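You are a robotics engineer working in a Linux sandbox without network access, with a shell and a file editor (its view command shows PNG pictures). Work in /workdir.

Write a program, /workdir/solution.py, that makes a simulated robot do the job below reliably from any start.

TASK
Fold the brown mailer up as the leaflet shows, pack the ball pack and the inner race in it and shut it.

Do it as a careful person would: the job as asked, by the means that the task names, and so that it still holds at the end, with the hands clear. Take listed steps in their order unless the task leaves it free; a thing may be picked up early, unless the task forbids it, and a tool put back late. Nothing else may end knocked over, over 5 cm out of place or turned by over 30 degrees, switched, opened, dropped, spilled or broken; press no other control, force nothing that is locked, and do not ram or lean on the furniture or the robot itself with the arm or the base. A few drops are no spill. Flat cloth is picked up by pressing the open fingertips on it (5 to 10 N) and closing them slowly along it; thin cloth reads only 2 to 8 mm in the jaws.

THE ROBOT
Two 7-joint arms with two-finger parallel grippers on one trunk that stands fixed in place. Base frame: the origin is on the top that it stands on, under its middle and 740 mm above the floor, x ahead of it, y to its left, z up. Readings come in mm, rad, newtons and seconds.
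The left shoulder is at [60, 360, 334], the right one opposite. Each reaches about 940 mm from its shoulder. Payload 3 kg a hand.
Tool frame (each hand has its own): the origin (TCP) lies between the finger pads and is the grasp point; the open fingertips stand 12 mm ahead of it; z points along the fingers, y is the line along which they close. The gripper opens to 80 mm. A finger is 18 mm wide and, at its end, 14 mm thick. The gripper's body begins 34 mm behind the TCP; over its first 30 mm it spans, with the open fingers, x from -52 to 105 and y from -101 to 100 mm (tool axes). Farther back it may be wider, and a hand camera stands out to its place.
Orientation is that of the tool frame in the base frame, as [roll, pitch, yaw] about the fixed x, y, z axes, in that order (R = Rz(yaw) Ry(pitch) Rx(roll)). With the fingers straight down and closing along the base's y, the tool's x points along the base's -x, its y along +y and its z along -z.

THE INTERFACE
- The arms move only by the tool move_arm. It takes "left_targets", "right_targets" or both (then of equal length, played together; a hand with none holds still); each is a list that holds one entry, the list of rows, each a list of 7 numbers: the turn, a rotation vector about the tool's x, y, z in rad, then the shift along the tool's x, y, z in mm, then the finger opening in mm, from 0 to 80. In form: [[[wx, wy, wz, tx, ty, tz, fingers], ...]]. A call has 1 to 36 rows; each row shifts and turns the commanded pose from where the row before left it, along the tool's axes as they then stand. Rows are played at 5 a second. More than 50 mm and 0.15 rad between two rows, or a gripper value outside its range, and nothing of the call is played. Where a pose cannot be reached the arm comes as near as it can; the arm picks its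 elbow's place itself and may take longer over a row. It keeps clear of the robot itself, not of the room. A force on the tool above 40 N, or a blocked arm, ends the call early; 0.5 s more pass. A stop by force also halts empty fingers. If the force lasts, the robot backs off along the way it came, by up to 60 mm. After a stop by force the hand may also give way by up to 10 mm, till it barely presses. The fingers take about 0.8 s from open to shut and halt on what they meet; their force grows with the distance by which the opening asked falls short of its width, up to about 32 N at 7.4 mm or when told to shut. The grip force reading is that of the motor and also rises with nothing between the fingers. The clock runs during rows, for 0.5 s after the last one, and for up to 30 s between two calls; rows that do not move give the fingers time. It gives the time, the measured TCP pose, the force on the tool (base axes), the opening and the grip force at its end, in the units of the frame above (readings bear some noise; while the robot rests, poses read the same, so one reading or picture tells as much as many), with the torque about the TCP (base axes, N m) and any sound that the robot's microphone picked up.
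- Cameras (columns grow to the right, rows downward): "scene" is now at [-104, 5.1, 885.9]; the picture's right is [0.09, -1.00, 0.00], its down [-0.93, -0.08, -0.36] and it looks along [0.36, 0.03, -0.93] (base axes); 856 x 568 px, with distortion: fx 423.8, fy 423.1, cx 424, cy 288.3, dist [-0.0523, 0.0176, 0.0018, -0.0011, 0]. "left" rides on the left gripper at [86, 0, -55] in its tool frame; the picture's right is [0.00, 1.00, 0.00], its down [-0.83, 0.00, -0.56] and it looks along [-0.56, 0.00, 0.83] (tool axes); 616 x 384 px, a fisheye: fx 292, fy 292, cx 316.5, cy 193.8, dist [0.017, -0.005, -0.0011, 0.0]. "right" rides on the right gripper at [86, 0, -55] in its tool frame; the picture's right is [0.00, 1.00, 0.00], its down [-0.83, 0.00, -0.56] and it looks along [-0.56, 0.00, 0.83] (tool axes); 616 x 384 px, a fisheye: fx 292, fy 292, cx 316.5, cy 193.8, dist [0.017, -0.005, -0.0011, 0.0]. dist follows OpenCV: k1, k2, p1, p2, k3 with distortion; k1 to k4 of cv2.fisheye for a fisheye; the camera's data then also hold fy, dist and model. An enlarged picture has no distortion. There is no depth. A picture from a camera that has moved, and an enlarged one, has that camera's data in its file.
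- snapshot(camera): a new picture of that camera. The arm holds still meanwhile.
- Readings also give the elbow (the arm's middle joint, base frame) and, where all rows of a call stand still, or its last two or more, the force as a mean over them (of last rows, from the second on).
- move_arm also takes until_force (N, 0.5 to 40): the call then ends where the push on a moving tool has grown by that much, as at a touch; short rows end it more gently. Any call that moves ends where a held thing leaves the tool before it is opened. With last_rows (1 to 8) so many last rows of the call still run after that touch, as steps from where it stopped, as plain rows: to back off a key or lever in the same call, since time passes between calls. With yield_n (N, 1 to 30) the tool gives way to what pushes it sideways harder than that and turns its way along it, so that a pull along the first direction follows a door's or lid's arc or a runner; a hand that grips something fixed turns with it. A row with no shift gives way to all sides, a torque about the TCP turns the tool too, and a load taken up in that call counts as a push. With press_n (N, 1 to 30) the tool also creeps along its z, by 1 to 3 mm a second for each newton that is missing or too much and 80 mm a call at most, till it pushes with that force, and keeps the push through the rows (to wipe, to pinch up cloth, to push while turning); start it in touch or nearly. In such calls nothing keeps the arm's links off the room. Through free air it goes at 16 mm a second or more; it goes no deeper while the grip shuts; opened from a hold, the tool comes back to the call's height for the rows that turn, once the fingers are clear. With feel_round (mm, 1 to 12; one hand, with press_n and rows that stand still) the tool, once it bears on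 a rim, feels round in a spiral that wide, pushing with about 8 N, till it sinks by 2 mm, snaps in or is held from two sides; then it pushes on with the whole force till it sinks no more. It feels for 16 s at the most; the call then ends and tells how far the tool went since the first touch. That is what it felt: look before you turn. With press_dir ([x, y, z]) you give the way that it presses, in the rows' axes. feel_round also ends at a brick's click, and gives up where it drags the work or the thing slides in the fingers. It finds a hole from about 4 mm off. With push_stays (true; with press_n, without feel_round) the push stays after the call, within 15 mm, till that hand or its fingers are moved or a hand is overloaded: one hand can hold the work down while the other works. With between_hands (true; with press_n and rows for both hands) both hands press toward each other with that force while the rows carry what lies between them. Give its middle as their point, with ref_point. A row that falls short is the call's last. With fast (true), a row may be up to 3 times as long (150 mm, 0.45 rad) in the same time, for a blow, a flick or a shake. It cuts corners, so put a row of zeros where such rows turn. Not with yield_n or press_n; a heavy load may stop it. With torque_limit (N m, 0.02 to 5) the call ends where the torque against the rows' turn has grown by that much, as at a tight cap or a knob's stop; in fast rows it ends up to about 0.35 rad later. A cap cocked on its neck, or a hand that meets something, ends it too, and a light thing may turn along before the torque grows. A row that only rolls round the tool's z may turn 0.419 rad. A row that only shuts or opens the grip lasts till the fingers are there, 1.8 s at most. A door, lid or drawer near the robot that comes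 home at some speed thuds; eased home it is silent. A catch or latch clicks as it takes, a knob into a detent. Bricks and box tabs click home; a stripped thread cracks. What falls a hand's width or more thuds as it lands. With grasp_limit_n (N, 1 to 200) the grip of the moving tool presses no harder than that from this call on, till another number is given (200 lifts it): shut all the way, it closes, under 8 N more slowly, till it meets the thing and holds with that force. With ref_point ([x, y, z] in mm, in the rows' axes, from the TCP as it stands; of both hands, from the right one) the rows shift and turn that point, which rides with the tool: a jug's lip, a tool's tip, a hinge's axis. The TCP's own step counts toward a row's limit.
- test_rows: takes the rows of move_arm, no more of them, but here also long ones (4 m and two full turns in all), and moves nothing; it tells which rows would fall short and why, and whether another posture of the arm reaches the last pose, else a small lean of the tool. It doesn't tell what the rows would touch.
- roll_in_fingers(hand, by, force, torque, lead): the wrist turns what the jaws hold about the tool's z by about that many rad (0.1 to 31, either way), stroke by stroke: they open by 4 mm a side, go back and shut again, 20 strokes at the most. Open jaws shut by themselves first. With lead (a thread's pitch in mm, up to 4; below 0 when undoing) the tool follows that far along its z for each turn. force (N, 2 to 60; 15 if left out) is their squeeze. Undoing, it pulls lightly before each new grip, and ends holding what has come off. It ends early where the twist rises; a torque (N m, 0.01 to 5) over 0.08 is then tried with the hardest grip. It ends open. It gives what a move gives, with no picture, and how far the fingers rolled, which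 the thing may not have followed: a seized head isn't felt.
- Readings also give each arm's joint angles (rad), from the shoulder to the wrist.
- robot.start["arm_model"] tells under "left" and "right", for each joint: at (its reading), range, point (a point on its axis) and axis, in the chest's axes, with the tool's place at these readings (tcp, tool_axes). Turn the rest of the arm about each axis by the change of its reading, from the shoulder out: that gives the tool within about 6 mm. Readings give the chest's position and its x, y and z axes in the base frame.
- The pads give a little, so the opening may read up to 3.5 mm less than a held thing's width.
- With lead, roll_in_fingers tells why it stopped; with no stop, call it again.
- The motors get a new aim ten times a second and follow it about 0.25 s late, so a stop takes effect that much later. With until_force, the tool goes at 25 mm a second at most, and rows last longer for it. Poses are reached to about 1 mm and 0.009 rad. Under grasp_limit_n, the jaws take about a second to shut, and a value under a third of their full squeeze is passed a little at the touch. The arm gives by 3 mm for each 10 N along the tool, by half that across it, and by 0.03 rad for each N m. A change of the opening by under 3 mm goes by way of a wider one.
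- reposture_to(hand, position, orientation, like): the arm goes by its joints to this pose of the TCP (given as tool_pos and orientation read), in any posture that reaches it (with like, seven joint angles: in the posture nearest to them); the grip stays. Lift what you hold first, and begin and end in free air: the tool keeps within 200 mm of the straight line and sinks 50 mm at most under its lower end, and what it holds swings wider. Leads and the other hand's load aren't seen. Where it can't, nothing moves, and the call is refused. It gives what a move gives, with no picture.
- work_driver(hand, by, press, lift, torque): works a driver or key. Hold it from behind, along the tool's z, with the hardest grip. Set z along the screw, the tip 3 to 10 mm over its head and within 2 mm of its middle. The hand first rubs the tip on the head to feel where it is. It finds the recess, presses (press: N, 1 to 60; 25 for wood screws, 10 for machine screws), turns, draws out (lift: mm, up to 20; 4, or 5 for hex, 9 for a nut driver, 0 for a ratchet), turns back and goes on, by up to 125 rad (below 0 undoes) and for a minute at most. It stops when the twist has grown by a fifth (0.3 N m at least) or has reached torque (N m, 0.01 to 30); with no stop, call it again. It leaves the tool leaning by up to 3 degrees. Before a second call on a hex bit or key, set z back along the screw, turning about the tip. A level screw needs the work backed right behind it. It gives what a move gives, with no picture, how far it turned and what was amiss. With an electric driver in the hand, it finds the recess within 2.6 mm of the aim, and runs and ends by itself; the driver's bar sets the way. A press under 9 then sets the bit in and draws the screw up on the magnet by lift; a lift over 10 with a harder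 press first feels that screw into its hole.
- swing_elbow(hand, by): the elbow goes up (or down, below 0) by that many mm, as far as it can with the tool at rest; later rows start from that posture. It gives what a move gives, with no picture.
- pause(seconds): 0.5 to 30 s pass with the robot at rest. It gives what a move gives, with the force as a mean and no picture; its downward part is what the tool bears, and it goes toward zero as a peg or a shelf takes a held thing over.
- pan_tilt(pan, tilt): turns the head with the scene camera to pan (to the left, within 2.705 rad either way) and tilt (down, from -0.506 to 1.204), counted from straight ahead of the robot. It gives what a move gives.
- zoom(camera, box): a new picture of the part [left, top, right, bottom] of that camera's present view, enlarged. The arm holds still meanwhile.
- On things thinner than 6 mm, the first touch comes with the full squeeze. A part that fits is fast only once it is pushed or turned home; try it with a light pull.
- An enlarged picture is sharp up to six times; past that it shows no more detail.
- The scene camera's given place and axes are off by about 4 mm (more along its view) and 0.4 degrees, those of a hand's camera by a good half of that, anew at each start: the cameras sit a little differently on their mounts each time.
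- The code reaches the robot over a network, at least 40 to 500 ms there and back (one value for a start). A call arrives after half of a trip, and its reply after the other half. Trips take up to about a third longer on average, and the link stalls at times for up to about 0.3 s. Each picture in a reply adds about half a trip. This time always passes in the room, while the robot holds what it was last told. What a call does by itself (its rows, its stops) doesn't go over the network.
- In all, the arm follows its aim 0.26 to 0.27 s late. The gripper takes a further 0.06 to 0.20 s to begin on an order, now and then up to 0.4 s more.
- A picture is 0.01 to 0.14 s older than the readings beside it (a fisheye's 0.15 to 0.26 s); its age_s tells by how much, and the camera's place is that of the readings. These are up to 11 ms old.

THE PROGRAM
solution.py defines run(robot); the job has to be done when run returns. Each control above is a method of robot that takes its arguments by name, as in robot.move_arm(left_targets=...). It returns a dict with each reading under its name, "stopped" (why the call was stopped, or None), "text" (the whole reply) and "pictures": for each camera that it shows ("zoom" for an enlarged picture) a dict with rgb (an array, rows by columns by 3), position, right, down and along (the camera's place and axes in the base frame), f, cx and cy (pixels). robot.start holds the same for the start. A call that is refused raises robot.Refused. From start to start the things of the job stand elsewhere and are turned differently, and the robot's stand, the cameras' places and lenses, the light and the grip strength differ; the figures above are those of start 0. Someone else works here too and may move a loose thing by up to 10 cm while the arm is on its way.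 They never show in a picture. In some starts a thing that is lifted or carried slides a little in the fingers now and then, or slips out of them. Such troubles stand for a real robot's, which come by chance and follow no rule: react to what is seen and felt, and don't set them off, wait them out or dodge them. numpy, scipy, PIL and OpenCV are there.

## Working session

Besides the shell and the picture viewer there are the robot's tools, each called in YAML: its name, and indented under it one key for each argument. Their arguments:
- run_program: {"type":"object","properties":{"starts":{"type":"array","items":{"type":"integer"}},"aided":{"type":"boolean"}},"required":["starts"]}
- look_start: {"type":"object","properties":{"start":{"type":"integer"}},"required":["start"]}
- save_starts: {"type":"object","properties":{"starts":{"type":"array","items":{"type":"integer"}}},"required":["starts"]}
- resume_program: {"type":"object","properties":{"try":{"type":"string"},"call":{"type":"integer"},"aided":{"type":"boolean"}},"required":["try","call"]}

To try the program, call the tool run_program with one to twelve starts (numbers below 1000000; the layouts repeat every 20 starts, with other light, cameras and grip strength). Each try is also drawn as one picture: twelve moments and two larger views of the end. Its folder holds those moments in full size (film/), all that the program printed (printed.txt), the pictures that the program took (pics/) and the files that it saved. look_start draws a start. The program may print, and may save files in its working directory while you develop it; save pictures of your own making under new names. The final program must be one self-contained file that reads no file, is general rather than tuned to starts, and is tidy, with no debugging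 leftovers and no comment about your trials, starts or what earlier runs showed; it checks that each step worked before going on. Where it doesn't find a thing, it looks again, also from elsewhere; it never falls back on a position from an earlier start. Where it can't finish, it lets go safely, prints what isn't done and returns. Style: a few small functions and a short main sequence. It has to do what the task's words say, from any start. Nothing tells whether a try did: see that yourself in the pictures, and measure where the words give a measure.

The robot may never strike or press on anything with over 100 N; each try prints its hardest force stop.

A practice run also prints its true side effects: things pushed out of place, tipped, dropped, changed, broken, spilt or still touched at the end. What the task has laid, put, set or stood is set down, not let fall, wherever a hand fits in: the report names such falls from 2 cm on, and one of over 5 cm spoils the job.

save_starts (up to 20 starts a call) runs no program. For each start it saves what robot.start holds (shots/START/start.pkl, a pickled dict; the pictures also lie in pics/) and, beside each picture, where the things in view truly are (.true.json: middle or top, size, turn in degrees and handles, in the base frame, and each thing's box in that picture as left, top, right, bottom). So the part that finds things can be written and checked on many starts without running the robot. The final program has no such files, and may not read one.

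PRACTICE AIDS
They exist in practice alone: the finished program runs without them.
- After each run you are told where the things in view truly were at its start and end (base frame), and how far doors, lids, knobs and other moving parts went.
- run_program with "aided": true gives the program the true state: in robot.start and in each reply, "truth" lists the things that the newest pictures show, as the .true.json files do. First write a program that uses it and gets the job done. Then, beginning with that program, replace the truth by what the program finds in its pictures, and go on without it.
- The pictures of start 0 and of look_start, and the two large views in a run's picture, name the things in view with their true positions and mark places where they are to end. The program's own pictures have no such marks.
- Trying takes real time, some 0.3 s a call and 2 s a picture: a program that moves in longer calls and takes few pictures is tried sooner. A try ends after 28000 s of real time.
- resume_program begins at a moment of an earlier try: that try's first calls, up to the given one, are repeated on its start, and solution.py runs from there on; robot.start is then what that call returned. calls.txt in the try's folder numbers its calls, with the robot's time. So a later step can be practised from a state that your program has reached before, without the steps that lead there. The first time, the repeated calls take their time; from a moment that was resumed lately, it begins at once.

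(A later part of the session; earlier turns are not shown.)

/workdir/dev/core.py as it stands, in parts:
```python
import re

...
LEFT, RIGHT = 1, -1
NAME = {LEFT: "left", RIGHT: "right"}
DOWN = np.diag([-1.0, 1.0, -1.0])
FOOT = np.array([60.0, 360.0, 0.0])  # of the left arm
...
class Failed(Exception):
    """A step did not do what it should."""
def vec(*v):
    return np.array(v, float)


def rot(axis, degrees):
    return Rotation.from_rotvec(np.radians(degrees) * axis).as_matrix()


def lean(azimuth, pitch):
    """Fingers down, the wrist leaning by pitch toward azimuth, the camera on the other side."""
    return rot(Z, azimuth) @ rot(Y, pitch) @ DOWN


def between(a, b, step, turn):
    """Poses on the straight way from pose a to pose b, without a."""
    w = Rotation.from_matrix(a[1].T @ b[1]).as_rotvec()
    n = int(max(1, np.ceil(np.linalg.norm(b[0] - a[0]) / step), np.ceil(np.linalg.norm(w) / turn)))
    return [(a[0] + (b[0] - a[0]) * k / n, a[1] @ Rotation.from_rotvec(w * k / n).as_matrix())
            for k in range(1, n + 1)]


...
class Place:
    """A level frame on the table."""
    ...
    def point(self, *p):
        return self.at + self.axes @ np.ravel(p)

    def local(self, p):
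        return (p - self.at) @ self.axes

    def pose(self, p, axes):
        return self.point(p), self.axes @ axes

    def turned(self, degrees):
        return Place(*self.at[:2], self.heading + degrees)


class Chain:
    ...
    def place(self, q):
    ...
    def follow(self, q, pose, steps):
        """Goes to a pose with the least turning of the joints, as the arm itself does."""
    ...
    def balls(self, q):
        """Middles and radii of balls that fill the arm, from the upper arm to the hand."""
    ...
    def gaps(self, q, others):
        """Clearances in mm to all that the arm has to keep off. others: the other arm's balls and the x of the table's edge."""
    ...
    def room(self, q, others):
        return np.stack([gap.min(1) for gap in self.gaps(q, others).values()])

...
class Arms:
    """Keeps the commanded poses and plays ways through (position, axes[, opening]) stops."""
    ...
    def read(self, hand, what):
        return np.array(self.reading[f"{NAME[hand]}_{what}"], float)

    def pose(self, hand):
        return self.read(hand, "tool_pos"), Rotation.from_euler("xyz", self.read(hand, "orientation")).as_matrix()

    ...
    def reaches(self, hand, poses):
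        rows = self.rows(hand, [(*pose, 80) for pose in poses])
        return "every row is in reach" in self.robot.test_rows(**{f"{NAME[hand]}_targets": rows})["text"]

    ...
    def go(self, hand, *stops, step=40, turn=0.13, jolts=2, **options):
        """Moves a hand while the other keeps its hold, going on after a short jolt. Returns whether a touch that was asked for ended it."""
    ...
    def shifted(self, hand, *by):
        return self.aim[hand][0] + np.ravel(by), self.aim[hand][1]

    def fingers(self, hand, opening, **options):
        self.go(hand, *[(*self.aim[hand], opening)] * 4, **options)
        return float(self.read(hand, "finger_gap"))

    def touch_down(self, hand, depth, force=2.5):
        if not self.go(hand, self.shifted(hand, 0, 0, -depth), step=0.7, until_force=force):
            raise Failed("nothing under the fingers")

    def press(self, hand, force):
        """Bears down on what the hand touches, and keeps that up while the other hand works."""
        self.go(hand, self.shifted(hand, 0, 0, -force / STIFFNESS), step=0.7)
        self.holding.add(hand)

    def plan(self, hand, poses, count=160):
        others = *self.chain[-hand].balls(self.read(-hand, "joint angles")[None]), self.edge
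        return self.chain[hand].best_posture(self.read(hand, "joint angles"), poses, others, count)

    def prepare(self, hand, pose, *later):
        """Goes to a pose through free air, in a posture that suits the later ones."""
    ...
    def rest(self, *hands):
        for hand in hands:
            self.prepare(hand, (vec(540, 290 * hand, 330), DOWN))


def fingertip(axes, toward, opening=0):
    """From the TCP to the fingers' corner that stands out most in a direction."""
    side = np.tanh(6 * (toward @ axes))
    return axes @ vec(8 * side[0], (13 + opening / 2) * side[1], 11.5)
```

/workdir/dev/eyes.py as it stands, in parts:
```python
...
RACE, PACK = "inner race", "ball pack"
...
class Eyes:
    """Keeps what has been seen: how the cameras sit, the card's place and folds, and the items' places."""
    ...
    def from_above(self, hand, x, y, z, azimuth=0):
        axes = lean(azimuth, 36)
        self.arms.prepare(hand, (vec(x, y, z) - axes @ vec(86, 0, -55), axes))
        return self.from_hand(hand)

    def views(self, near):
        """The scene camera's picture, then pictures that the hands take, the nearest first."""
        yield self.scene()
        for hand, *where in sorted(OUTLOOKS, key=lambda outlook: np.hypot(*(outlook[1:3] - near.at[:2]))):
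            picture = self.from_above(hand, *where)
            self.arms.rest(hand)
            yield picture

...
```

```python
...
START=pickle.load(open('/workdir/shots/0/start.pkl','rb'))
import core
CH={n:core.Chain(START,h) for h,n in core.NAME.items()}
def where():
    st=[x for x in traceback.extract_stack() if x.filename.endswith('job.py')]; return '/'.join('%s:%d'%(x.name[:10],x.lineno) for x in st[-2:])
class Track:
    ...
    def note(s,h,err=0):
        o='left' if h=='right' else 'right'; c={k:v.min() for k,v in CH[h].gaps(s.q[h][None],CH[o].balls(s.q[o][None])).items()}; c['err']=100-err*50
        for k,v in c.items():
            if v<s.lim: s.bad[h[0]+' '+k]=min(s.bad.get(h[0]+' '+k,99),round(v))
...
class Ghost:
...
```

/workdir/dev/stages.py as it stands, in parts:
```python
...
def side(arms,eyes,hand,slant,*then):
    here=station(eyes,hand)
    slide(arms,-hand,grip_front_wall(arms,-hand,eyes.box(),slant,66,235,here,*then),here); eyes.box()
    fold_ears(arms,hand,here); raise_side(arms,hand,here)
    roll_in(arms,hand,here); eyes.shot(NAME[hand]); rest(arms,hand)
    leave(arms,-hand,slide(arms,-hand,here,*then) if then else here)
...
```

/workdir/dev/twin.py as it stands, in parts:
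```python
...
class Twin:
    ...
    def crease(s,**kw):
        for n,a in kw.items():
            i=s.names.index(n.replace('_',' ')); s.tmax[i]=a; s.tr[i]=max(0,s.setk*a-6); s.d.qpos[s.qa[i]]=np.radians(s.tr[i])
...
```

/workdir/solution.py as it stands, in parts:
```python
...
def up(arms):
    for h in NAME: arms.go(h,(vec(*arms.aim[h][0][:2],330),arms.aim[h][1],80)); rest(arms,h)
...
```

```bash
cd /workdir/dev; cat > job.py <<'E'
from eyes import *

FRONT, SIDE, HEIGHT, LID = 56.5, 93.0, 66.5, 110.5  # half depth, half width and height of the box, depth of its lid


def nudge(arms, box, side, degrees):
    """Pushes one side flap of the flat blank forward by its back edge, so that the blank swings about its other side."""
    hand, blank = -side, box.turned(180)
    edge, pivot = vec(-53.5, 178 * side, 0), vec(-68, -99 * side, 0)
    start = blank.point(edge - 18 * X)
    axes = lean(hand * np.interp(abs(start[1]), [100, 180], [0, 25]), 40)
    tip = fingertip(axes, -Z) - 2.1 * Z
    start = start - tip
    if abs(start[1]) > 180:
        arms.prepare(side, (vec(470, 400 * side, 520), DOWN))
    arms.prepare(hand, (start + vec(170, 0, 130), axes), (start, axes), (start + 200 * X, axes))
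    arms.go(hand, (start + 30 * Z, axes, 0), (start + 3 * Z, axes), (start + 3 * Z, axes))
    sag = (arms.aim[hand][0] - arms.pose(hand)[0]) * Z
    way = [blank.point(pivot + rot(Z, -side * a) @ (edge - 5 * X - pivot)) - tip for a in np.linspace(0, degrees, 2 + int(degrees / 3))]
    arms.go(hand, (start + sag + Z, axes), *[(p + sag, axes) for p in (start, *way)], step=9, jolts=5)
    across = max(side * arms.aim[hand][0][1], 0)
    arms.go(hand, arms.shifted(hand, -6, 0, 12), arms.shifted(hand, 60, 0.7 * across * hand, 190))
    arms.rest(hand, side)


def hold_down(arms, hand, box, point, axes, force, opening=60):
    """Bears on the card with both fingertips."""
    p, axes = box.pose(point, axes)
    p = p - fingertip(axes, -Z)
    arms.prepare(hand, (p + 130 * Z, axes), (p, axes))
    arms.go(hand, (p + 100 * Z, axes, opening), (p + 5 * Z, axes))
    arms.touch_down(hand, 9)
    arms.press(hand, force)


def lift_off(arms, hand):
    arms.holding.discard(hand)
    arms.go(hand, arms.shifted(hand, 0, 0, 12), arms.shifted(hand, 0, 0, 115))


def raise_front_wall(arms, box):
    """One hand holds the blank down; the other gets under the wall where it juts out over the table's edge and swings it over."""
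    def behind(angle):
        axes = lean(33 * hand + 0.7 * blank.heading, np.interp(angle, [30, 108], [85, 60]))
        swing = blank.axes @ rot(Y, -angle)
        spot = blank.point(FRONT, 79 * hand, 1.5) + swing @ vec(55, 0, -1.5)
        return spot - fingertip(axes, swing @ vec(-0.2, 0, 1)), axes

    blank = box.turned(180)
    hand = max(NAME, key=lambda h: blank.point(110, 76 * h, 0)[0])
    hold_down(arms, -hand, blank, (-10, 40 * hand, 3), lean(10 * hand, -10), 24)
    p, axes = behind(0)
    arms.prepare(hand, (p + vec(60, 40 * hand, 130), axes), *map(behind, range(0, 109, 27)))
    arms.go(hand, (p + vec(45, 30 * hand, -10), axes, 0), (p - 8 * Z, axes))
    arms.go(hand, *map(behind, range(0, 109, 4)))
    p, axes = behind(48)
    arms.go(hand, *map(behind, range(100, 40, -8)), (p + vec(50, 30 * hand, 20), axes))
    lift_off(arms, -hand)
    arms.go(hand, arms.shifted(hand, 0, 0, 110))
    arms.rest(hand, -hand)


def places(box, goals):
    """Places in small steps from the box's through the goals."""
    way = [box]
    for goal in goals:
        last, turn = way[-1], (goal.heading - way[-1].heading + 180) % 360 - 180
        count = 1 + int(max(abs(turn) / 4, np.linalg.norm(goal.at - last.at) / 10))
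        way += [Place(*(last.at + k * (goal.at - last.at))[:2], last.heading + k * turn) for k in np.arange(1, count + 1) / count]
    return way


def grip_front_wall(arms, eyes, hand, offset, *goals):
    """Grips the front wall, offset from its middle, in a posture that suits the goals. A leaning wall comes upright in the fingers."""
    slant = np.clip(88 - eyes.seen["front"], 0, 35)
    height = 39 if ("front ear", hand) in eyes.folds else 16 + 23 * np.cos(np.radians(slant))
    box = Place(*eyes.box.point((4.5 - height) * np.tan(np.radians(slant)), 0, 0)[:2], eyes.box.heading)
    way = [place.pose((-FRONT, offset * hand, height), lean(-90 * hand, -10)) for place in places(box, goals)]
    p, axes = way[0]
    clear = p - 0.35 * slant * box.axes[:, 0]
    arms.prepare(hand, (clear + (235 if "back" in eyes.folds else 150) * Z, axes), *way, (way[-1][0] + 80 * Z, way[-1][1]))
    arms.go(hand, (clear + 70 * Z, axes, 56), (clear + 10 * Z, axes), (p, axes), (p, axes))
    if not 1 < arms.fingers(hand, 0) < 6:
        raise Failed("the front wall is not in the fingers")
    arms.go(hand, (vec(*p[:2], arms.pose(hand)[0][2] - 1), axes))
    arms.holding.add(hand)
    eyes.box = box


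def slide(arms, eyes, hand, *goals):
    """Takes the gripped box through the goals."""
    p, axes = eyes.box.local(arms.aim[hand][0]), eyes.box.axes.T @ arms.aim[hand][1]
    arms.go(hand, *[place.pose(p + Z, axes) for place in places(eyes.box, goals)], goals[-1].pose(p, axes))
    eyes.box = goals[-1]


def let_go(arms, hand):
    """Opens the fingers and backs off along them."""
    arms.holding.discard(hand)
    p, axes = arms.pose(hand)
    arms.go(hand, *[(p + Z, axes, 70)] * 6)
    arms.go(hand, (p - 85 * axes[:, 2], axes))


def leave_box(arms, hand, box):
    """From just over the walls up, over the open lid and to rest."""
    axes = arms.aim[hand][1]
    arms.go(hand, (box.point(-35, -40 * hand, 265), axes), (box.point(60, 0, 320), axes))
    arms.rest(hand)


def set_at(arms, eyes, hand, *goals):
    slide(arms, eyes, hand, *goals)
    let_go(arms, hand)
    leave_box(arms, hand, eyes.box)


def raise_back_wall(arms, box):
    """The right hand holds the blank down; the left swings the lid up and presses the back wall right over, so that it stays upright."""
    def behind(angle, radius=135, y=118):
        swing, axes = rot(Y, -angle), lean(np.interp(angle, [80, 126], [70, 20]), np.interp(angle, [80, 126, 150], [85, 48, 30]))
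        spot = vec(FRONT, y, 1.5) + swing @ vec(radius, 0, -1.5)
        return box.pose(spot - fingertip(axes, swing @ Z), axes)

    hold_down(arms, RIGHT, box, (-24, 10, 3), lean(14, 0), 18)
    over = [*map(behind, range(30, 131, 4)), behind(130, 120, 60), behind(128, 57, 15)]
    p, axes = behind(0)
    arms.prepare(LEFT, (p + vec(50, 30, 140), axes), behind(0), *over[::5], over[-1])
    arms.go(LEFT, (p + vec(30, 40, -18), axes, 0), (p - 18 * Z, axes))
    arms.go(LEFT, *map(behind, range(0, 89, 4)), *map(behind, range(84, 29, -6)))
    lift_off(arms, RIGHT)
    hold_down(arms, RIGHT, box, (0, -198, 3), lean(90, 0), 26, 72)
    arms.go(LEFT, *over, step=12)
    for deepest in 167, 173:
        flat = [behind(angle, 57 - (angle - 130) / 15, 15) for angle in np.linspace(130, deepest, 28)]
        arms.go(LEFT, *flat, *flat[-1:] * 8)
        arms.go(LEFT, behind(140, 57, 15), behind(128, 57, 15), step=2)
    arms.go(LEFT, *over[:9:-1], step=12)
    arms.go(LEFT, arms.shifted(LEFT, 30, 15, 0), arms.shifted(LEFT, 60, 15, 110))
    lift_off(arms, RIGHT)
    arms.rest(LEFT, RIGHT)


def fold_flap(arms, hand, box, end, crease, height, roll, gap):
    """Sweeps an ear or a wing round, then pinches it back on its panel so that it stays in. end: 1 at the back, -1 at the front."""
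    def at(inward, y, opening=0, roll=0):
        """Puts the middle of the fingertips there, counted from the crease."""
        axes = rot(Y, -roll) @ lean(90 * hand, 70)
        return (*box.pose(vec(end * (FRONT - inward), (crease + y) * hand, height) - 12 * axes[:, 2], axes), opening)

    arms.go(hand, at(-52, 100), at(-52, 70), at(-50, 40))
    arms.go(hand, at(0, 40), at(33, 37), at(36, 20), at(35, 8), step=9)
    arms.go(hand, at(20, 8, 28, roll), at(3, 8, 66, roll), at(3, 8, 66, roll), at(3, -14.5, 66, roll), step=9)
    arms.go(hand, *[at(3, -14.5, opening, roll) for opening in (55, 44, 33, 24, gap, gap, gap)])
    arms.go(hand, at(3, -14.5, 30, roll), at(3, -14.5, 50, roll), at(3, 30, 50, roll), at(3, 100, 0, roll), step=20)


def fold_ears(arms, hand, box):
    arms.prepare(hand, *[box.pose((x, y * hand, z), lean(90 * hand, 70)) for x, y, z in ((-70, 215, 150), (-55, 85, 43), (105, 140, 43))])
    fold_flap(arms, hand, box, -1, 89.5, 38, 0, 10.5)
    fold_flap(arms, hand, box, 1, 89.5, 38, 15, 13)
    arms.go(hand, arms.shifted(hand, 0, 0, 90))


def fold_wing(arms, hand, box):
    arms.prepare(hand, *[box.pose((x, y * hand, z), lean(90 * hand, 70)) for x, y, z in ((105, 215, 190), (105, 135, 126), (20, 80, 126))])
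    fold_flap(arms, hand, box, 1, 82.5, 122, 0, 5)
    arms.go(hand, arms.shifted(hand, 0, 0, 70))


def right_back_wall(arms, hand, box):
    """Pushes the back wall upright, so that its ear does not hold the side wall's top up."""
    axes = lean(72 * hand, 70)
    spots = (100, 215, 150), (100, 180, 40), (72, 78, 40), (FRONT - 2, 78, 40)
    way = [box.pose(vec(x, y * hand, z) - fingertip(axes, -X), axes) for x, y, z in spots]
    arms.prepare(hand, *way)
    arms.go(hand, (*way[1], 0), way[2])
    arms.go(hand, *way[3:] * 3, way[2], step=2)
    arms.go(hand, *way[1::-1])


def straddle(hand, box, y, z, tilt=0, opening=80):
    """The pose over a side wall that puts the middle of the inner fingertip at y, z."""
    axes = rot(X, -hand * tilt) @ DOWN
    return (*box.pose(vec(-6, y * hand, z) - axes @ vec(0, -(7 + opening / 2) * hand, 12), axes), opening)


def roll_side(arms, hand, box):
    """Gets under the flat side flap, stands its outer wall up and rolls its inner wall over the ears."""
    def under(angle):
        spot = vec(0, SIDE, 1.5) + rot(X, angle) @ vec(0, np.interp(angle, [30, 90], [123, 112]), -9)
        return at(*spot[1:], np.interp(angle, [0, 50, 95], [50, 50, 0]), np.interp(angle, [50, 90], [0, 80]))

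    at = partial(straddle, hand, box)
    arms.prepare(hand, at(270, 110, 50, 0), at(250, -20, 50, 0), under(0), under(45), under(90), at(50, 80), at(76, 32, 0, 11))
    arms.go(hand, at(250, -20, 50, 0), at(217, -20, 50, 0), at(217, -14, 50, 0))
    arms.go(hand, *map(under, range(-4, 96, 4)))
    arms.go(hand, at(85, 113), at(70, 105), at(58, 92), at(52, 78), at(50, 64), step=7)


def gather_side(arms, hand, box):
    """Takes a rolled side flap, which may have sprung open, between the fingers and stands it up."""
    def tipped(angle, off=0):
        return at(*(vec(0, SIDE, 1.5) + rot(X, -angle) @ vec(0, 42 - SIDE, 58.5 + off))[1:], angle, 46)

    at = partial(straddle, hand, box)
    arms.prepare(hand, tipped(55, 130), tipped(55), tipped(0), at(76, 32, 0, 11))
    arms.go(hand, tipped(55, 40), *map(tipped, range(55, -1, -5)), step=20)


def seat_side(arms, hand, box):
    """Pinches the inner wall to the outer one and presses its tabs into the slots."""
    at = partial(straddle, hand, box)
    arms.go(hand, at(52, 50, 0, 70), at(54, 36, -2, 52), at(57, 26, -4, 36), step=7)
    arms.go(hand, at(66, 26, -4, 23), at(74, 26, -4, 14), at(80, 26, -4, 7), step=2)
    arms.go(hand, *[at(80, 26, -4, 0)] * 4)
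    arms.go(hand, at(79, 26, 0, 6.5), at(79, 16, 0, 6.5), step=1)
    arms.fingers(hand, 0)
    arms.fingers(hand, 24)
    arms.go(hand, at(62, 32, 0, 40), at(62, 32, 0, 40), at(62, 130, 0, 40), at(130, 260, 0, 40))


def lock_side(first_move, arms, hand, box):
    """Rolls a side in till both its tabs have clicked."""
    for move in first_move, gather_side:
        if arms.clicks < 2:
            right_back_wall(arms, hand, box)
            move(arms, hand, box)
            seat_side(arms, hand, box)


def from_foot(item):
    """The hand on the item's side, and the item's distance and direction from that arm's foot."""
    hand = LEFT if item.at[1] > 0 else RIGHT
    x, y, _ = item.at - FOOT * (1, hand, 1)
    return hand, np.hypot(x, y), np.degrees(np.arctan2(y, x))


def around(item, axes, above=0):
    """The pose that has the pads on an item's middle and the fingertips clear of the table, or that much higher."""
    return item.point(0, 0, 9 - 5 * abs(axes[2, 0]) + above - fingertip(axes, -Z)[2]) - axes[:, 2] * (5, 5, 0), axes


def choose_grip(arms, name, item):
    """Azimuth and pitch of the most upright grip that leaves the arm room."""
    def way(azimuth, pitch):
        return [around(item, lean(azimuth, pitch), above) for above in (130, 0)]

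    hand, _, direction = from_foot(item)
    tried = []
    for pitch in 12, 25, 40, 55:
        for azimuth in direction + np.arange(-75, 76, 15):
            skew = abs((item.heading - azimuth + 45) % 90 - 45) * (name == PACK)
            if skew < 26:
                tried.append((arms.plan(hand, way(azimuth, pitch), 24)[1] - skew / 3 - abs(azimuth) / 20, azimuth, pitch))
        if max(tried)[0] > 8:
            break
    for _, *grip in sorted(tried, reverse=True)[:8]:
        if arms.reaches(hand, way(*grip)):
            return grip
    raise Failed(f"the {name} is out of reach")


def carry(arms, eyes, name, axes, way):
    """Grips an item and sets it down at the end of a way."""
    first = item = eyes.items[name]
    hand = from_foot(item)[0]
    arms.prepare(hand, around(item, axes, 130), around(item, axes), *way)
    for above in 80, 25:
        arms.go(hand, *[(*around(item, axes, above), 80)] * 3, step=25)
        item = eyes.item_below(hand, name)
        if np.linalg.norm(item.at - first.at) > 20:
            raise Failed(f"the {name} has been moved")
    arms.go(hand, around(item, axes, 25))
    if arms.go(hand, around(item, axes), step=5, until_force=8):
        raise Failed("something is under the fingers")
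    width = arms.fingers(hand, 0)
    if not 30 < width < 70:
        raise Failed(f"the {name} is not in the fingers")
    arms.holding.add(hand)
    arms.go(hand, around(item, axes, 14), *way[:-1], step=25, jolts=0.5)
    arms.go(hand, way[-1], step=3, jolts=0.5)
    arms.holding.discard(hand)
    arms.fingers(hand, width + 7)
    eyes.items[name] = Place(*way[-1][0][:2], 0)


def park(arms, eyes, name, azimuth, pitch, y):
    """Takes an item round the arm's foot and sets it down near the table's edge, y to the side, where a steeper hand can take it."""
    hand, distance, direction = from_foot(eyes.items[name])
    _, far, goal = from_foot(Place(min(arms.edge - 40, 345), y * hand, 0))
    stops = [(np.clip(distance, 165, far), k, 14) for k in (0.75, 0.5, 0.25, 0)] + [(far, 0, 12), (far, 0, 0.5)]
    way = []
    for radius, k, above in stops:
        spot = FOOT * (1, hand, 1) + radius * rot(Z, goal + k * (direction - goal))[:, 0]
        way.append(around(Place(*spot[:2], 0), lean(goal + k * (azimuth - goal), pitch), above))
    carry(arms, eyes, name, lean(azimuth, pitch), way)
    arms.go(hand, (*arms.aim[hand], 80), *[arms.shifted(hand, 0, 0, z) for z in (0, 0, 50)], arms.shifted(hand, 60, -20 * hand, 150))
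    arms.rest(hand)


def lay_in(arms, eyes, name, azimuth, pitch, y):
    """Carries an item low over the table to the box, lifts it over the side wall and sets it down at y."""
    box, hand = eyes.box, from_foot(eyes.items[name])[0]
    way = [box.pose((-15, 205 * hand, 48), lean(0, 8))]
    way += [box.pose((-15, *spot), DOWN) for spot in ((150 * hand, 113), (y, 113), (y, 47), (y, 37))]
    carry(arms, eyes, name, lean(azimuth, pitch), way)
    arms.go(hand, box.pose((-15, y, 120), DOWN))
    leave_box(arms, hand, box)


def on_lid(box, angle, along, out, turn):
    """A point of the lid, closed by angle, and the axes of a hand that closes across the lid's crease, turned forward by turn."""
    return box.pose(vec(FRONT, 0, HEIGHT) + rot(Y, -angle) @ vec(out, 0, along), rot(Y, -turn) @ lean(-90, 0))


def crease_tuck(arms, hand, box):
    """Grips the upright tuck and bends it forward."""
    way = [on_lid(box, 0, LID + 48 * np.cos(a), -48 * np.sin(a), np.degrees(a)) for a in np.radians(np.linspace(0, 88, 15))]
    p, axes = way[0]
    arms.prepare(hand, (p + 70 * Z, axes), *way[::7], on_lid(box, 0, LID + 10, -110, 88))
    arms.go(hand, (p + 40 * Z, axes, 50), (p, axes))
    if not 1 < arms.fingers(hand, 0) < 6:
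        raise Failed("the tuck is not in the fingers")
    arms.holding.add(hand)
    arms.go(hand, *way, *way[-1:] * 3)
    arms.holding.discard(hand)
    arms.go(hand, *way[-2:6:-1])
    arms.fingers(hand, 40)
    arms.go(hand, arms.shifted(hand, -60 * arms.aim[hand][1][:, 2]))
    arms.rest(hand)


def shut_lid(arms, hand, box, start):
    """Takes the tuck's crease between the fingers, leads the tuck in behind the front wall, pushes the lid home and squares the wall."""
    def at(angle, along, out, opening, turn=None):
        """Puts the inner edge of the rear fingertip there."""
        p, axes = on_lid(box, angle, along, out, angle if turn is None else turn)
        return p - axes @ vec(0, opening / 2, 12), axes, opening

    wedge = [at(start, LID + 2 + 43 * np.cos(a), 60 - 43 * np.sin(a), 46) for a in np.radians(np.linspace(10, 90, 11))]
    wedge += [at(start, 103, 13, 42), at(start, 97, 7, 36), at(start, 96, 1.5, 30)]
    swing = [at(angle, 96, 1.5, 30) for angle in np.linspace(start, 64, 17)]
    home = [at(64 + k / 2, 96, 1.5, 30, 64 - 4 * k) for k in range(1, 17)] + [at(angle, 96, 1.5, 30, 0) for angle in range(74, 93)]
    square = [at(92, 96, 1.5, 38, turn) for turn in range(0, 26, 5)] + [at(92, 96, out, 38, 25) for out in (0.5, -0.5, -1.5, -2.5)]
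    square += [at(92, 96, -2.5, opening, 25) for opening in (34, 30, 26, 23, 19, 19, 19, 23, 30)]
    arms.prepare(hand, at(start, 215, 52, 46), wedge[-1], swing[8], swing[-1], home[-1])
    arms.go(hand, at(start, 170, 52, 46))
    for way in wedge, swing, home, square:
        arms.go(hand, *way, step=7)
    arms.go(hand, arms.shifted(hand, 0, 0, 20), step=3)
    arms.go(hand, arms.shifted(hand, 0, 0, 170))
    arms.rest(hand)


def withdraw(arms):
    """Sets down what is held, lets go and brings the hands to rest."""
    for hand in sorted(NAME, key=lambda h: h in arms.holding):
        with suppress(Failed, arms.robot.Refused):
            if arms.opening[hand] == 0 and arms.read(hand, "finger_gap") > 25:
                arms.touch_down(hand, arms.pose(hand)[0][2] - 10, 4)
        with suppress(Failed, arms.robot.Refused):
            if arms.pose(hand)[0][2] < 280:
                let_go(arms, hand)
                p, axes = arms.aim[hand]
                arms.go(hand, (vec(*p[:2], max(p[2], 300 if abs(p[1]) < 200 else 180)), axes))
        with suppress(Failed, arms.robot.Refused):
            arms.rest(hand)
E
cat > main.py <<'E'
from job import *

# Each step looks first. It returns True where nothing is left to do, and else acts, to be called again.


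def survey(arms, eyes):
    arms.rest(LEFT, RIGHT)
    eyes.survey()
    return True


def item_aside(arms, eyes, name):
    item = eyes.item(name)
    if abs(item.at[1]) > 325:
        return True
    park(arms, eyes, name, *choose_grip(arms, name, item), 345)


def blank_to_edge(arms, eyes):
    """Walks the flat blank forward till its front wall juts out over the table's edge."""
    box = eyes.card()
    askew, short = box.turned(180).heading, arms.edge - 130 - box.point(68, 0, 0)[0]
    if short < 18 and abs(askew) < 9:
        return True
    beyond = np.clip((np.degrees(short / 99) - abs(askew)) / 2, 0, 24)
    nudge(arms, box, LEFT if askew > 0 else RIGHT, abs(askew) + (beyond if beyond > 5 else 2 * beyond))


def front_wall_up(arms, eyes):
    """Raises the front wall and turns the blank round by it, so that the lid juts out in turn."""
    box, x = eyes.card(), arms.edge - 80
    if abs(box.heading) < 12:
        return True
    if abs(box.heading) > 165:
        raise_front_wall(arms, box)
        box = eyes.card({"front": 53})
    goals = Place(x, 0, 170), Place(x, -30, 135), Place(x, -70, 90), Place(x - 10, -30, 45), Place(x - 26, 0, 12), Place(x - 26, 50, 0)
    goals = [goal for goal in goals if goal.heading < box.heading % 360]
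    grip_front_wall(arms, eyes, RIGHT, 42, *goals)
    set_at(arms, eyes, RIGHT, *goals)


def back_wall_up(arms, eyes):
    box = eyes.card({"back": 5}, {"back": 45}, {"back": 90, ("back ear", LEFT): -35, ("back ear", RIGHT): -35})
    if eyes.seen["back"] > 82:
        return True
    raise_back_wall(arms, box)


def at_side(arms, eyes, hand, offset, work):
    """One hand holds the box by its front wall, with a side over the table's edge, while the other works there."""
    station, home = Place(arms.edge - 48, 15 * hand, -28 * hand), Place(arms.edge - 75, 0, 0)
    grip_front_wall(arms, eyes, -hand, offset, station, home)
    slide(arms, eyes, -hand, station)
    work(arms, hand, station)
    arms.rest(hand)
    set_at(arms, eyes, -hand, home)


def ears_in(arms, eyes, hand):
    eyes.card()
    if ("front ear", hand) in eyes.folds:
        return True
    at_side(arms, eyes, hand, 64, fold_ears)
    eyes.folds.update({("front ear", hand): 86, ("back ear", hand): 86})


def side_locked(arms, eyes, hand):
    outer, top, inner = ("outer", hand), ("top", hand), ("inner", hand)
    eyes.card({outer: 0, top: 0, inner: 0}, {outer: 45, top: 0, inner: 0}, {outer: 51, top: 38, inner: 65},
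              {outer: 90, top: 82, inner: 98, "front": 88})
    if eyes.folds[outer] < 90:
        arms.clicks = 0
    if arms.clicks >= 2:
        return True
    at_side(arms, eyes, hand, 64, partial(lock_side, gather_side if eyes.folds[top] else roll_side))


def item_in(arms, eyes, name, other):
    box, item = eyes.card(), eyes.item(name)
    if np.all(abs(box.local(item.at)[:2]) < (FRONT, SIDE)):
        return True
    azimuth, pitch = choose_grip(arms, name, item)
    if pitch > 25:
        park(arms, eyes, name, azimuth, pitch, 250)
    else:
        lay_in(arms, eyes, name, azimuth, pitch, -27 * np.sign(box.local(eyes.items[other].at)[1]))


def wing_in(arms, eyes, hand):
    eyes.card({("wing", hand): 0}, {("wing", hand): 93})
    if eyes.seen["wing", hand] > 82:
        return True
    at_side(arms, eyes, hand, 8, fold_wing)


def box_sideways(arms, eyes):
    if abs(eyes.card().heading - 90) < 10:
        return True
    goal = Place(arms.edge - 80, 0, 90)
    grip_front_wall(arms, eyes, RIGHT, 8, goal)
    set_at(arms, eyes, RIGHT, goal)


def tuck_creased(arms, eyes):
    crease_tuck(arms, RIGHT, eyes.card())
    return True


def lid_shut(arms, eyes):
    box = eyes.card({"lid": 0, "tuck": 35}, {"lid": 50, "tuck": 65}, {"lid": 90, "tuck": 88})
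    if eyes.seen["lid"] > 85:
        return True
    shut_lid(arms, RIGHT, box, np.clip(eyes.seen["lid"], 0, 60) * (eyes.folds["lid"] > 0))


STEPS = [("find the mailer", survey),
         ("move the inner race aside", item_aside, RACE),
         ("move the ball pack aside", item_aside, PACK),
         ("bring the blank to the table's edge", blank_to_edge),
         ("raise the front wall", front_wall_up),
         ("raise the back wall", back_wall_up),
         ("fold the left ears in", ears_in, LEFT),
         ("fold the right ears in", ears_in, RIGHT),
         ("lock the left side wall", side_locked, LEFT),
         ("lock the right side wall", side_locked, RIGHT),
         ("pack the inner race", item_in, RACE, PACK),
         ("pack the ball pack", item_in, PACK, RACE),
         ("fold the right wing", wing_in, RIGHT),
         ("fold the left wing", wing_in, LEFT),
         ("turn the box", box_sideways),
         ("crease the tuck", tuck_creased),
         ("shut the lid", lid_shut)]


def achieve(arms, eyes, what, step, *arguments):
    """Calls a step till it finds nothing left to do. Returns whether it came to that."""
    for _ in range(8):
        try:
            if step(arms, eyes, *arguments):
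                return True
        except (Failed, arms.robot.Refused) as trouble:
            print(f"{what}: {trouble}")
            withdraw(arms)
    return False


def run(robot):
    arms = Arms(robot)
    eyes = Eyes(arms)
    for done, step in enumerate(STEPS):
        if not achieve(arms, eyes, *step):
            print("Not done:", "; ".join(what for what, *_ in STEPS[done:]))
            return
    print("The mailer is folded, packed and shut.")
E
sed -i 's/^import re$/import re\nfrom contextlib import suppress\nfrom functools import partial/' core.py
cat > g15.py <<'E'
"""dry run of all steps with made-up eyes"""
from main import *
import main, job, ghost, core, sys
from ghost import Ghost,Track
EDGE=float(sys.argv[1]); Track.quiet=len(sys.argv)<3
G=Ghost(); G.pan_tilt=lambda **k:0; ghost.EDGE=EDGE
class E(Eyes):
    n={}
    def scene(s): pass
    def from_hand(s,h): pass
    def survey(s):
        for w in ((320, -200, 340), (300, 70, 340), (320, 0, 360, 180)): s.from_above(RIGHT,*w)
        s.arms.rest(RIGHT); s.arms.edge=EDGE; s.box=Place(EDGE-62,0,183); list(s.views(s.box))
        s.items={RACE:Place(224,-289,0),PACK:Place(225,319,93)}
    def card(s,*ch):
        G.thick=3
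        if ch:
            key=str(ch); s.n[key]=s.n.get(key,0)+1; s.folds={**s.folds,**ch[0 if s.n[key]==1 else -1]}
            if len(ch)==4 and s.n[key]>1: s.arms.clicks=2
        s.seen=dict(s.folds); return s.box
    def item(s,n): return s.items[n]
    def item_below(s,h,n): G.thick=40; return s.items[n]
main.Eyes=E
mv=G.move_arm
def move(**k):
    if k.get('until_force')==8: k.pop('until_force')
    return mv(**k)
G.move_arm=move
cg=main.choose_grip
def cg2(a,n,i): r=cg(a,n,i); print(n,i.at.round(),np.round(r)); return r
main.choose_grip=cg2
run(G); print(G.T.worst)
E
python - <<'E'
s=open('/workdir/dev/ghost.py').read()
s=s.replace("CH[o].balls(s.q[o][None]))","(*CH[o].balls(s.q[o][None]),EDGE))").replace("import core\n","import core\nEDGE=400\n")
open('/workdir/dev/ghost.py','w').write(s)
E
export OMP_NUM_THREADS=1 OPENBLAS_NUM_THREADS=1; (python g15.py 400 > /tmp/g400.txt 2>&1 &  python g15.py 350 v > /tmp/g350.txt 2>&1; wait); cat /tmp/g400.txt; echo; cut -c1-170 /tmp/g350.txt
```

```text
inner race [ 224. -289.    0.] [23. 40.]
ball pack [225. 319.   0.] [ 1. 40.]
inner race [ 348. -345.    0.] [ 3. 12.]
ball pack [348. 345.   0.] [-3. 12.]
The mailer is folded, packed and shut.
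{'l stops': (11, 'carry:270'), 'r mast': (1, 'leave_box:108'), 'r stops': (7, 'hold_down:30'), 'r cell': (-68, 'shut_lid:352'), 'l leaflet': (3, 'grip_front:81'), 'l cell': (-10, 'seat_side:220'), 'r leaflet': (3, 'grip_front:81'), 'r twist': (-88, 'shut_lid:352')}

inner race [ 224. -289.    0.] [23. 40.]
ball pack [225. 319.   0.] [ 1. 40.]
  [arm] park:297/carry:268 {'l stops': 12} {'l': [0.1, -0.3, -0.0, 3.0, 0.1, 1.2, 0.1]}
  [arm] set_at:113/slide:93 {'r cell': 7} {'r': [-0.4, 0.5, 0.8, 2.8, -1.1, 0.2, -0.9]}
  [arm] set_at:114/let_go:102 {'r twist': 4} {'r': [-0.6, 0.2, 1.7, 2.9, -0.6, 0.2, 0.0]}
  [arm] set_at:115/leave_box:108 {'r twist': -54, 'r cell': -27} {'r': [-1.0, 0.6, 2.1, 2.4, -0.6, 0.9, -0.1]}
  [arm] raise_back:125/hold_down:30 {'astray': 75} {}
  [arm] raise_back:132/hold_down:30 {'r stops': -9} {'r': [0.7, -0.4, 0.2, 3.1, 0.1, 0.5, -0.8]}
  [arm] raise_back:140/lift_off:38 {'r stops': -9} {'r': [0.9, -0.3, -0.0, 3.1, -0.0, 0.4, -0.7]}
  [arm] raise_back:141 {'r stops': 0} {'r': [0.1, -0.2, -0.0, 2.3, -0.0, 1.0, 0.1]}
  [arm] grip_front:81 {'r cell': -41, 'r mast': 10, 'astray': 84} {'r': [1.1, -0.6, 0.3, 2.9, 0.3, 0.7, -0.5]}
  [arm] grip_front:82 {'r mast': -45, 'r stops': 13} {'r': [0.8, 0.4, 0.6, 2.8, 0.9, -0.2, -1.1]}
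  [arm] fold_ears:160/fold_flap:151 {'r mast': 12} {'r': [1.0, 0.4, 0.4, 2.7, 1.2, -0.2, -0.9]}
  [arm] set_at:113/slide:93 {'r mast': 11} {'r': [0.4, 0.4, 0.7, 2.9, 0.8, -0.3, -1.2]}
  [arm] set_at:114/let_go:102 {'r stops': 13} {'r': [0.1, -0.3, 1.2, 2.9, 1.2, 0.4, -1.4]}
  [arm] set_at:115/leave_box:108 {'r leaflet': 5, 'r mast': -10} {'r': [-0.1, -0.5, 0.9, 2.5, 0.7, 1.0, -1.2]}
  [arm] grip_front:81 {'l leaflet': -16, 'l cell': -9, 'astray': 93} {'l': [0.5, -0.9, 0.7, 2.9, 0.7, 1.0, -1.0]}
  [arm] grip_front:82 {'l stops': 6} {'l': [0.4, 0.4, 0.9, 2.9, 0.9, -0.3, -1.3]}
  [arm] set_at:114/let_go:102 {'l stops': 1} {'l': [1.1, -0.2, 0.1, 3.0, 0.5, 0.2, -1.0]}
  [arm] grip_front:81 {'r leaflet': -12, 'r cell': -13, 'astray': 91} {'r': [0.6, -0.9, 0.6, 2.9, 0.7, 1.0, -0.9]}
  [arm] grip_front:82 {'r stops': 6, 'r mast': -1} {'r': [0.4, 0.4, 0.9, 2.9, 1.1, -0.3, -1.4]}
  [arm] lock_side:229/seat_side:214 {'l arm': 14, 'r arm': 14} {'l': [1.4, 0.3, -0.4, 2.7, 0.4, 0.2, 0.1], 'r': [0.7, 0.5, 0.7, 2.6, 1.6, -0.3, -1.4]}
  [arm] lock_side:229/seat_side:220 {'l cell': -55} {'l': [1.3, -0.6, -0.7, 2.7, -0.4, 1.0, 0.4]}
  [arm] set_at:114/let_go:102 {'r stops': 6} {'r': [0.6, -0.2, 0.6, 3.0, 0.9, 0.2, -1.2]}
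  [arm] grip_front:81 {'l leaflet': -2, 'l cell': 4} {'l': [0.5, -0.8, 0.5, 2.9, 0.6, 0.9, -1.0]}
  [arm] grip_front:82 {'l stops': 10} {'l': [0.4, 0.4, 0.9, 2.8, 1.1, -0.3, -1.5]}
  [arm] lock_side:228/gather_sid:208 {'r arm': 15} {'r': [1.1, 0.2, -0.3, 2.7, 0.2, 0.2, 0.2]}
  [arm] lock_side:229/seat_side:214 {'l arm': 15} {'l': [0.8, 0.4, 0.6, 2.6, 1.7, -0.3, -1.5]}
  [arm] lock_side:229/seat_side:220 {'r cell': -23} {'r': [1.0, -0.5, -0.5, 2.7, -0.3, 0.9, 0.3]}
  [arm] set_at:114/let_go:102 {'l stops': 8} {'l': [0.5, -0.2, 0.7, 3.0, 0.9, 0.2, -1.2]}
inner race [ 313. -345.    0.] [ 3. 25.]
  [arm] lay_in:307/carry:281 {'r stops': -4} {'r': [0.3, 0.3, 0.6, 2.7, -0.8, 0.2, 1.6]}
  [arm] lay_in:309/leave_box:108 {'r mast': -3} {'r': [-0.0, -0.4, 0.9, 2.4, 0.4, 1.1, 0.6]}
ball pack [313. 345.   0.] [-3. 25.]
  [arm] lay_in:307/carry:281 {'l stops': -4} {'l': [0.3, 0.3, 0.6, 2.7, -0.7, 0.2, 1.6]}
  [arm] set_at:115/leave_box:108 {'r mast': 8} {'r': [0.1, -0.5, 0.8, 2.5, 0.6, 1.0, -1.1]}
  [arm] grip_front:81 {'astray': 70} {}
  [arm] set_at:115/leave_box:108 {'r twist': -92, 'r cell': -54} {'r': [-1.1, 0.3, 2.2, 2.3, -0.1, 1.1, -1.9]}
  [arm] crease_tuc:331 {'astray': 80} {}
  [arm] shut_lid:352 {'r leaflet': -3} {'r': [0.3, -0.7, 0.7, 2.9, 1.1, 0.8, 0.1]}
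  [arm] shut_lid:353 {'astray': 76} {}
The mailer is folded, packed and shut.
{'l stops': (-4, 'carry:281'), 'r cell': (-54, 'leave_box:108'), 'r twist': (-92, 'leave_box:108'), 'r stops': (-9, 'hold_down:30'), 'r mast': (-45, 'grip_front:82'), 'r 
```

```bash
cd /workdir/dev; cat > g16.py <<'E'
from job import *
from ghost import Ghost,Track
Track.quiet=True
G=Ghost(); a=Arms(G); a.edge=350; a.rest(LEFT,RIGHT)
def detail(hand,q):
    o=(*a.chain[-hand].balls(a.read(-hand,'joint angles')[None]),350); g=a.chain[hand].gaps(q[None],o)
    k=min(g,key=lambda k:g[k].min()); return '%s%d'%(k[:4],g[k].argmin())
for x in 180,195,215:
  print('x',x)
  for tilt in -10,-20,-30:
    out=[]
    for y in -90,-60,-30,0,30,60:
        P=(vec(x,y,35),lean(90,tilt)); q,r=a.plan(RIGHT,[(P[0]+100*Z,P[1]),P],80)
        q2=a.chain[RIGHT].follow(q[None],P,10)[0][0]
        out.append('%4.0f %-7s'%(r,detail(RIGHT,q2)))
    print(tilt,*out)
E
python g16.py
```

```text
x 180
-10  -31 stop3    -19 stop3    -11 mast6     -6 mast6    -10 mast6     14 mast12 
-20  -38 stop5    -40 mast7    -38 mast7    -36 mast7    -23 mast12   -11 mast6  
-30  -53 stop4    -46 stop5    -37 stop5    -32 stop5    -19 stop5    -14 stop5  
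x 195
-10  -15 mast7     -4 stop3     -2 mast6      3 mast6      1 mast6     20 mast12 
-20  -35 stop3    -31 mast4    -29 mast7    -26 mast7    -17 mast12     6 mast6  
-30  -43 stop3    -45 stop5    -35 stop5    -22 stop5    -15 stop5    -10 stop5  
x 215
-10   -6 stop3      5 stop3     12 mast6     16 mast6     15 mast6     28 elbo0  
-20  -23 stop3    -20 stop3    -18 elbo0    -14 mast4     -1 mast6     20 mast6  
-30  -31 stop3    -30 stop4    -27 stop5    -15 stop5     -9 stop5     -3 stop5  
```

```bash
cd /workdir/dev; cat > g16.py <<'E'
from job import *
from ghost import Ghost,Track
Track.quiet=True
G=Ghost(); a=Arms(G); a.rest(LEFT,RIGHT)
def detail(hand,q,poses):
    o=(*a.chain[-hand].balls(a.read(-hand,'joint angles')[None]),a.edge); q=q[None]; worst=(99,'')
    for i,(p0,p1) in enumerate(zip(poses,poses[1:])):
        for P in between(p0,p1,40,.2):
            q=a.chain[hand].follow(q,P,4)[0]; g=a.chain[hand].gaps(q,o); k=min(g,key=lambda k:g[k].min()); worst=min(worst,(g[k].min(),'%s%d@%d'%(k[:4],g[k].argmin(),i*9/len(poses))))
    return '%3.0f %-9s'%worst
if __name__=='__main__':
 for edge,x,y in (350,240,70),(350,240,100),(350,272,0),(400,277,50),(400,302,0):
  a.edge=edge; print('edge',edge,x,y); box=Place(x,y,0); home=Place(min(edge-55,325),0,0)
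  for tilt in -10,0,10:
    out=[]
    for off in 64,40,8:
        way=[pl.pose((-FRONT,-off,35),lean(90,tilt)) for pl in places(box,[Place(edge-48,15,-28),home])]
        ax=way[-1][1]; poses=[(way[0][0]+235*Z,way[0][1]),*way[::2],way[-1],(way[-1][0]+85*Z,ax),(home.point(-35,40,265),ax),(home.point(60,0,320),ax)]
        q,r=a.plan(RIGHT,poses,80); out.append('%4.0f %s|'%(r,detail(RIGHT,q,poses)))
    print('%3d'%tilt,*out)
E
python g16.py
```

```text
edge 350 240 70
-10  -33 -22 mast6@0  |  -23 -18 mast6@0  |  -11 -11 mast6@0  |
  0   -6   4 mast6@0  |   -3  -2 mast6@0  |   -6  -6 mast6@0  |
 10   -1   0 mast6@0  |   -3  -2 mast6@0  |    2   3 mast6@0  |
edge 350 240 100
-10  -29 -25 mast6@0  |  -25 -24 mast6@0  |  -12 -11 mast6@0  |
  0   -4  -3 mast6@0  |   -6  -6 mast6@0  |   -1  -1 mast6@0  |
 10   -2  -2 mast6@0  |    2   2 mast6@0  |    8   8 mast5@0  |
edge 350 272 0
-10  -13   2 leaf0@0  |   -3   9 mast6@1  |   11  19 mast6@0  |
  0   -9  14 cell1@0  |   11  25 mast5@7  |   17  20 mast6@0  |
 10   16  26 mast6@0  |   19  23 mast6@0  |   23  26 mast6@0  |
edge 400 277 50
-10    1  20 mast6@0  |   12  22 mast5@7  |   19  19 mast6@0  |
  0   19  22 mast6@0  |   23  26 mast6@0  |   26  26 mast6@0  |
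 10   26  29 mast6@0  |   30  30 mast6@0  |   31  31 mast6@0  |
edge 400 302 0
-10    2  15 stop3@0  |   13  23 stop3@0  |   29  34 stop3@0  |
  0   13  23 stop3@0  |   26  32 stop3@0  |   39  43 mast6@0  |
 10   30  38 stop3@0  |   40  47 mast6@0  |   45  49 mast6@0  |
```

```bash
cd /workdir/dev; cat > g17.py <<'E'
from g16 import *
def over(box,ax,hand=RIGHT,sy=40):
    p=box.point(-55,-sy*hand*np.cos(np.radians(box.heading)),265); return [(p,ax),(p+vec(115,0,55),ax)]
for edge,bx,y,sl,offs,tilts in (350,260,70,23,(40,8),(10,15)),(350,300,0,23,(64,),(-10,-5)),(350,300,0,0,(64,8),(-10,)),(400,330,0,23,(64,),(-10,-5)),(400,345,0,23,(64,),(-10,)),(400,290,50,23,(40,),(10,)):
  a.edge=edge; print('edge',edge,bx,y,sl); box0=Place(bx,y,0); box=Place(bx-sl,y,0); home=Place(bx if y==0 else min(edge-52,340),0,0)
  for tilt in tilts:
   for off in offs:
    out=[]
    for sy in 0,40,80:
        way=[pl.pose((-FRONT,-off,35),lean(90,tilt)) for pl in places(box,[Place(edge-48,15,-28),home])]
        ax=way[-1][1]; poses=[*over(box0,ax,sy=sy)[::-1],(way[0][0]+vec(-sl/2,0,70),ax),*way[::2],way[-1],(way[-1][0]+85*Z,ax),*over(home,ax,sy=sy)]
        q,r=a.plan(RIGHT,poses,80); out.append('%4.0f %s|'%(r,detail(RIGHT,q,poses)))
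    print('  %3d'%tilt,off,*out)
E
python g17.py
```

```text
edge 350 260 70 23
   10 40   -2  -2 mast6@0  |    4   4 mast6@0  |    9   9 mast6@0  |
   10 8    6   6 mast6@0  |   10  10 mast5@7  |   15  15 mast5@7  |
   15 40    5   5 mast6@0  |    9   9 mast6@0  |   13  13 mast6@0  |
   15 8   10  10 mast6@0  |   14  14 mast6@0  |   22  24 mast6@0  |
edge 350 300 0 23
  -10 64    9  12 stop3@0  |   11  12 stop3@0  |   10  12 stop3@0  |
   -5 64    9  10 stop3@0  |    9  10 stop3@0  |    9  10 stop3@0  |
edge 350 300 0 0
  -10 64   13  15 stop3@6  |   13  14 stop3@6  |   13  15 stop3@6  |
  -10 8   21  22 mast6@3  |   25  26 mast5@3  |   25  26 mast5@3  |
edge 400 330 0 23
  -10 64   17  17 stop3@0  |   17  17 stop3@0  |   16  16 stop3@0  |
   -5 64   16  16 stop3@0  |   16  16 stop3@0  |   15  15 stop3@0  |
edge 400 345 0 23
  -10 64   19  19 stop3@0  |   19  19 stop3@0  |   19  19 stop3@0  |
edge 400 290 50 23
   10 40   21  21 mast6@0  |   25  25 mast5@0  |   38  38 mast6@0  |
```

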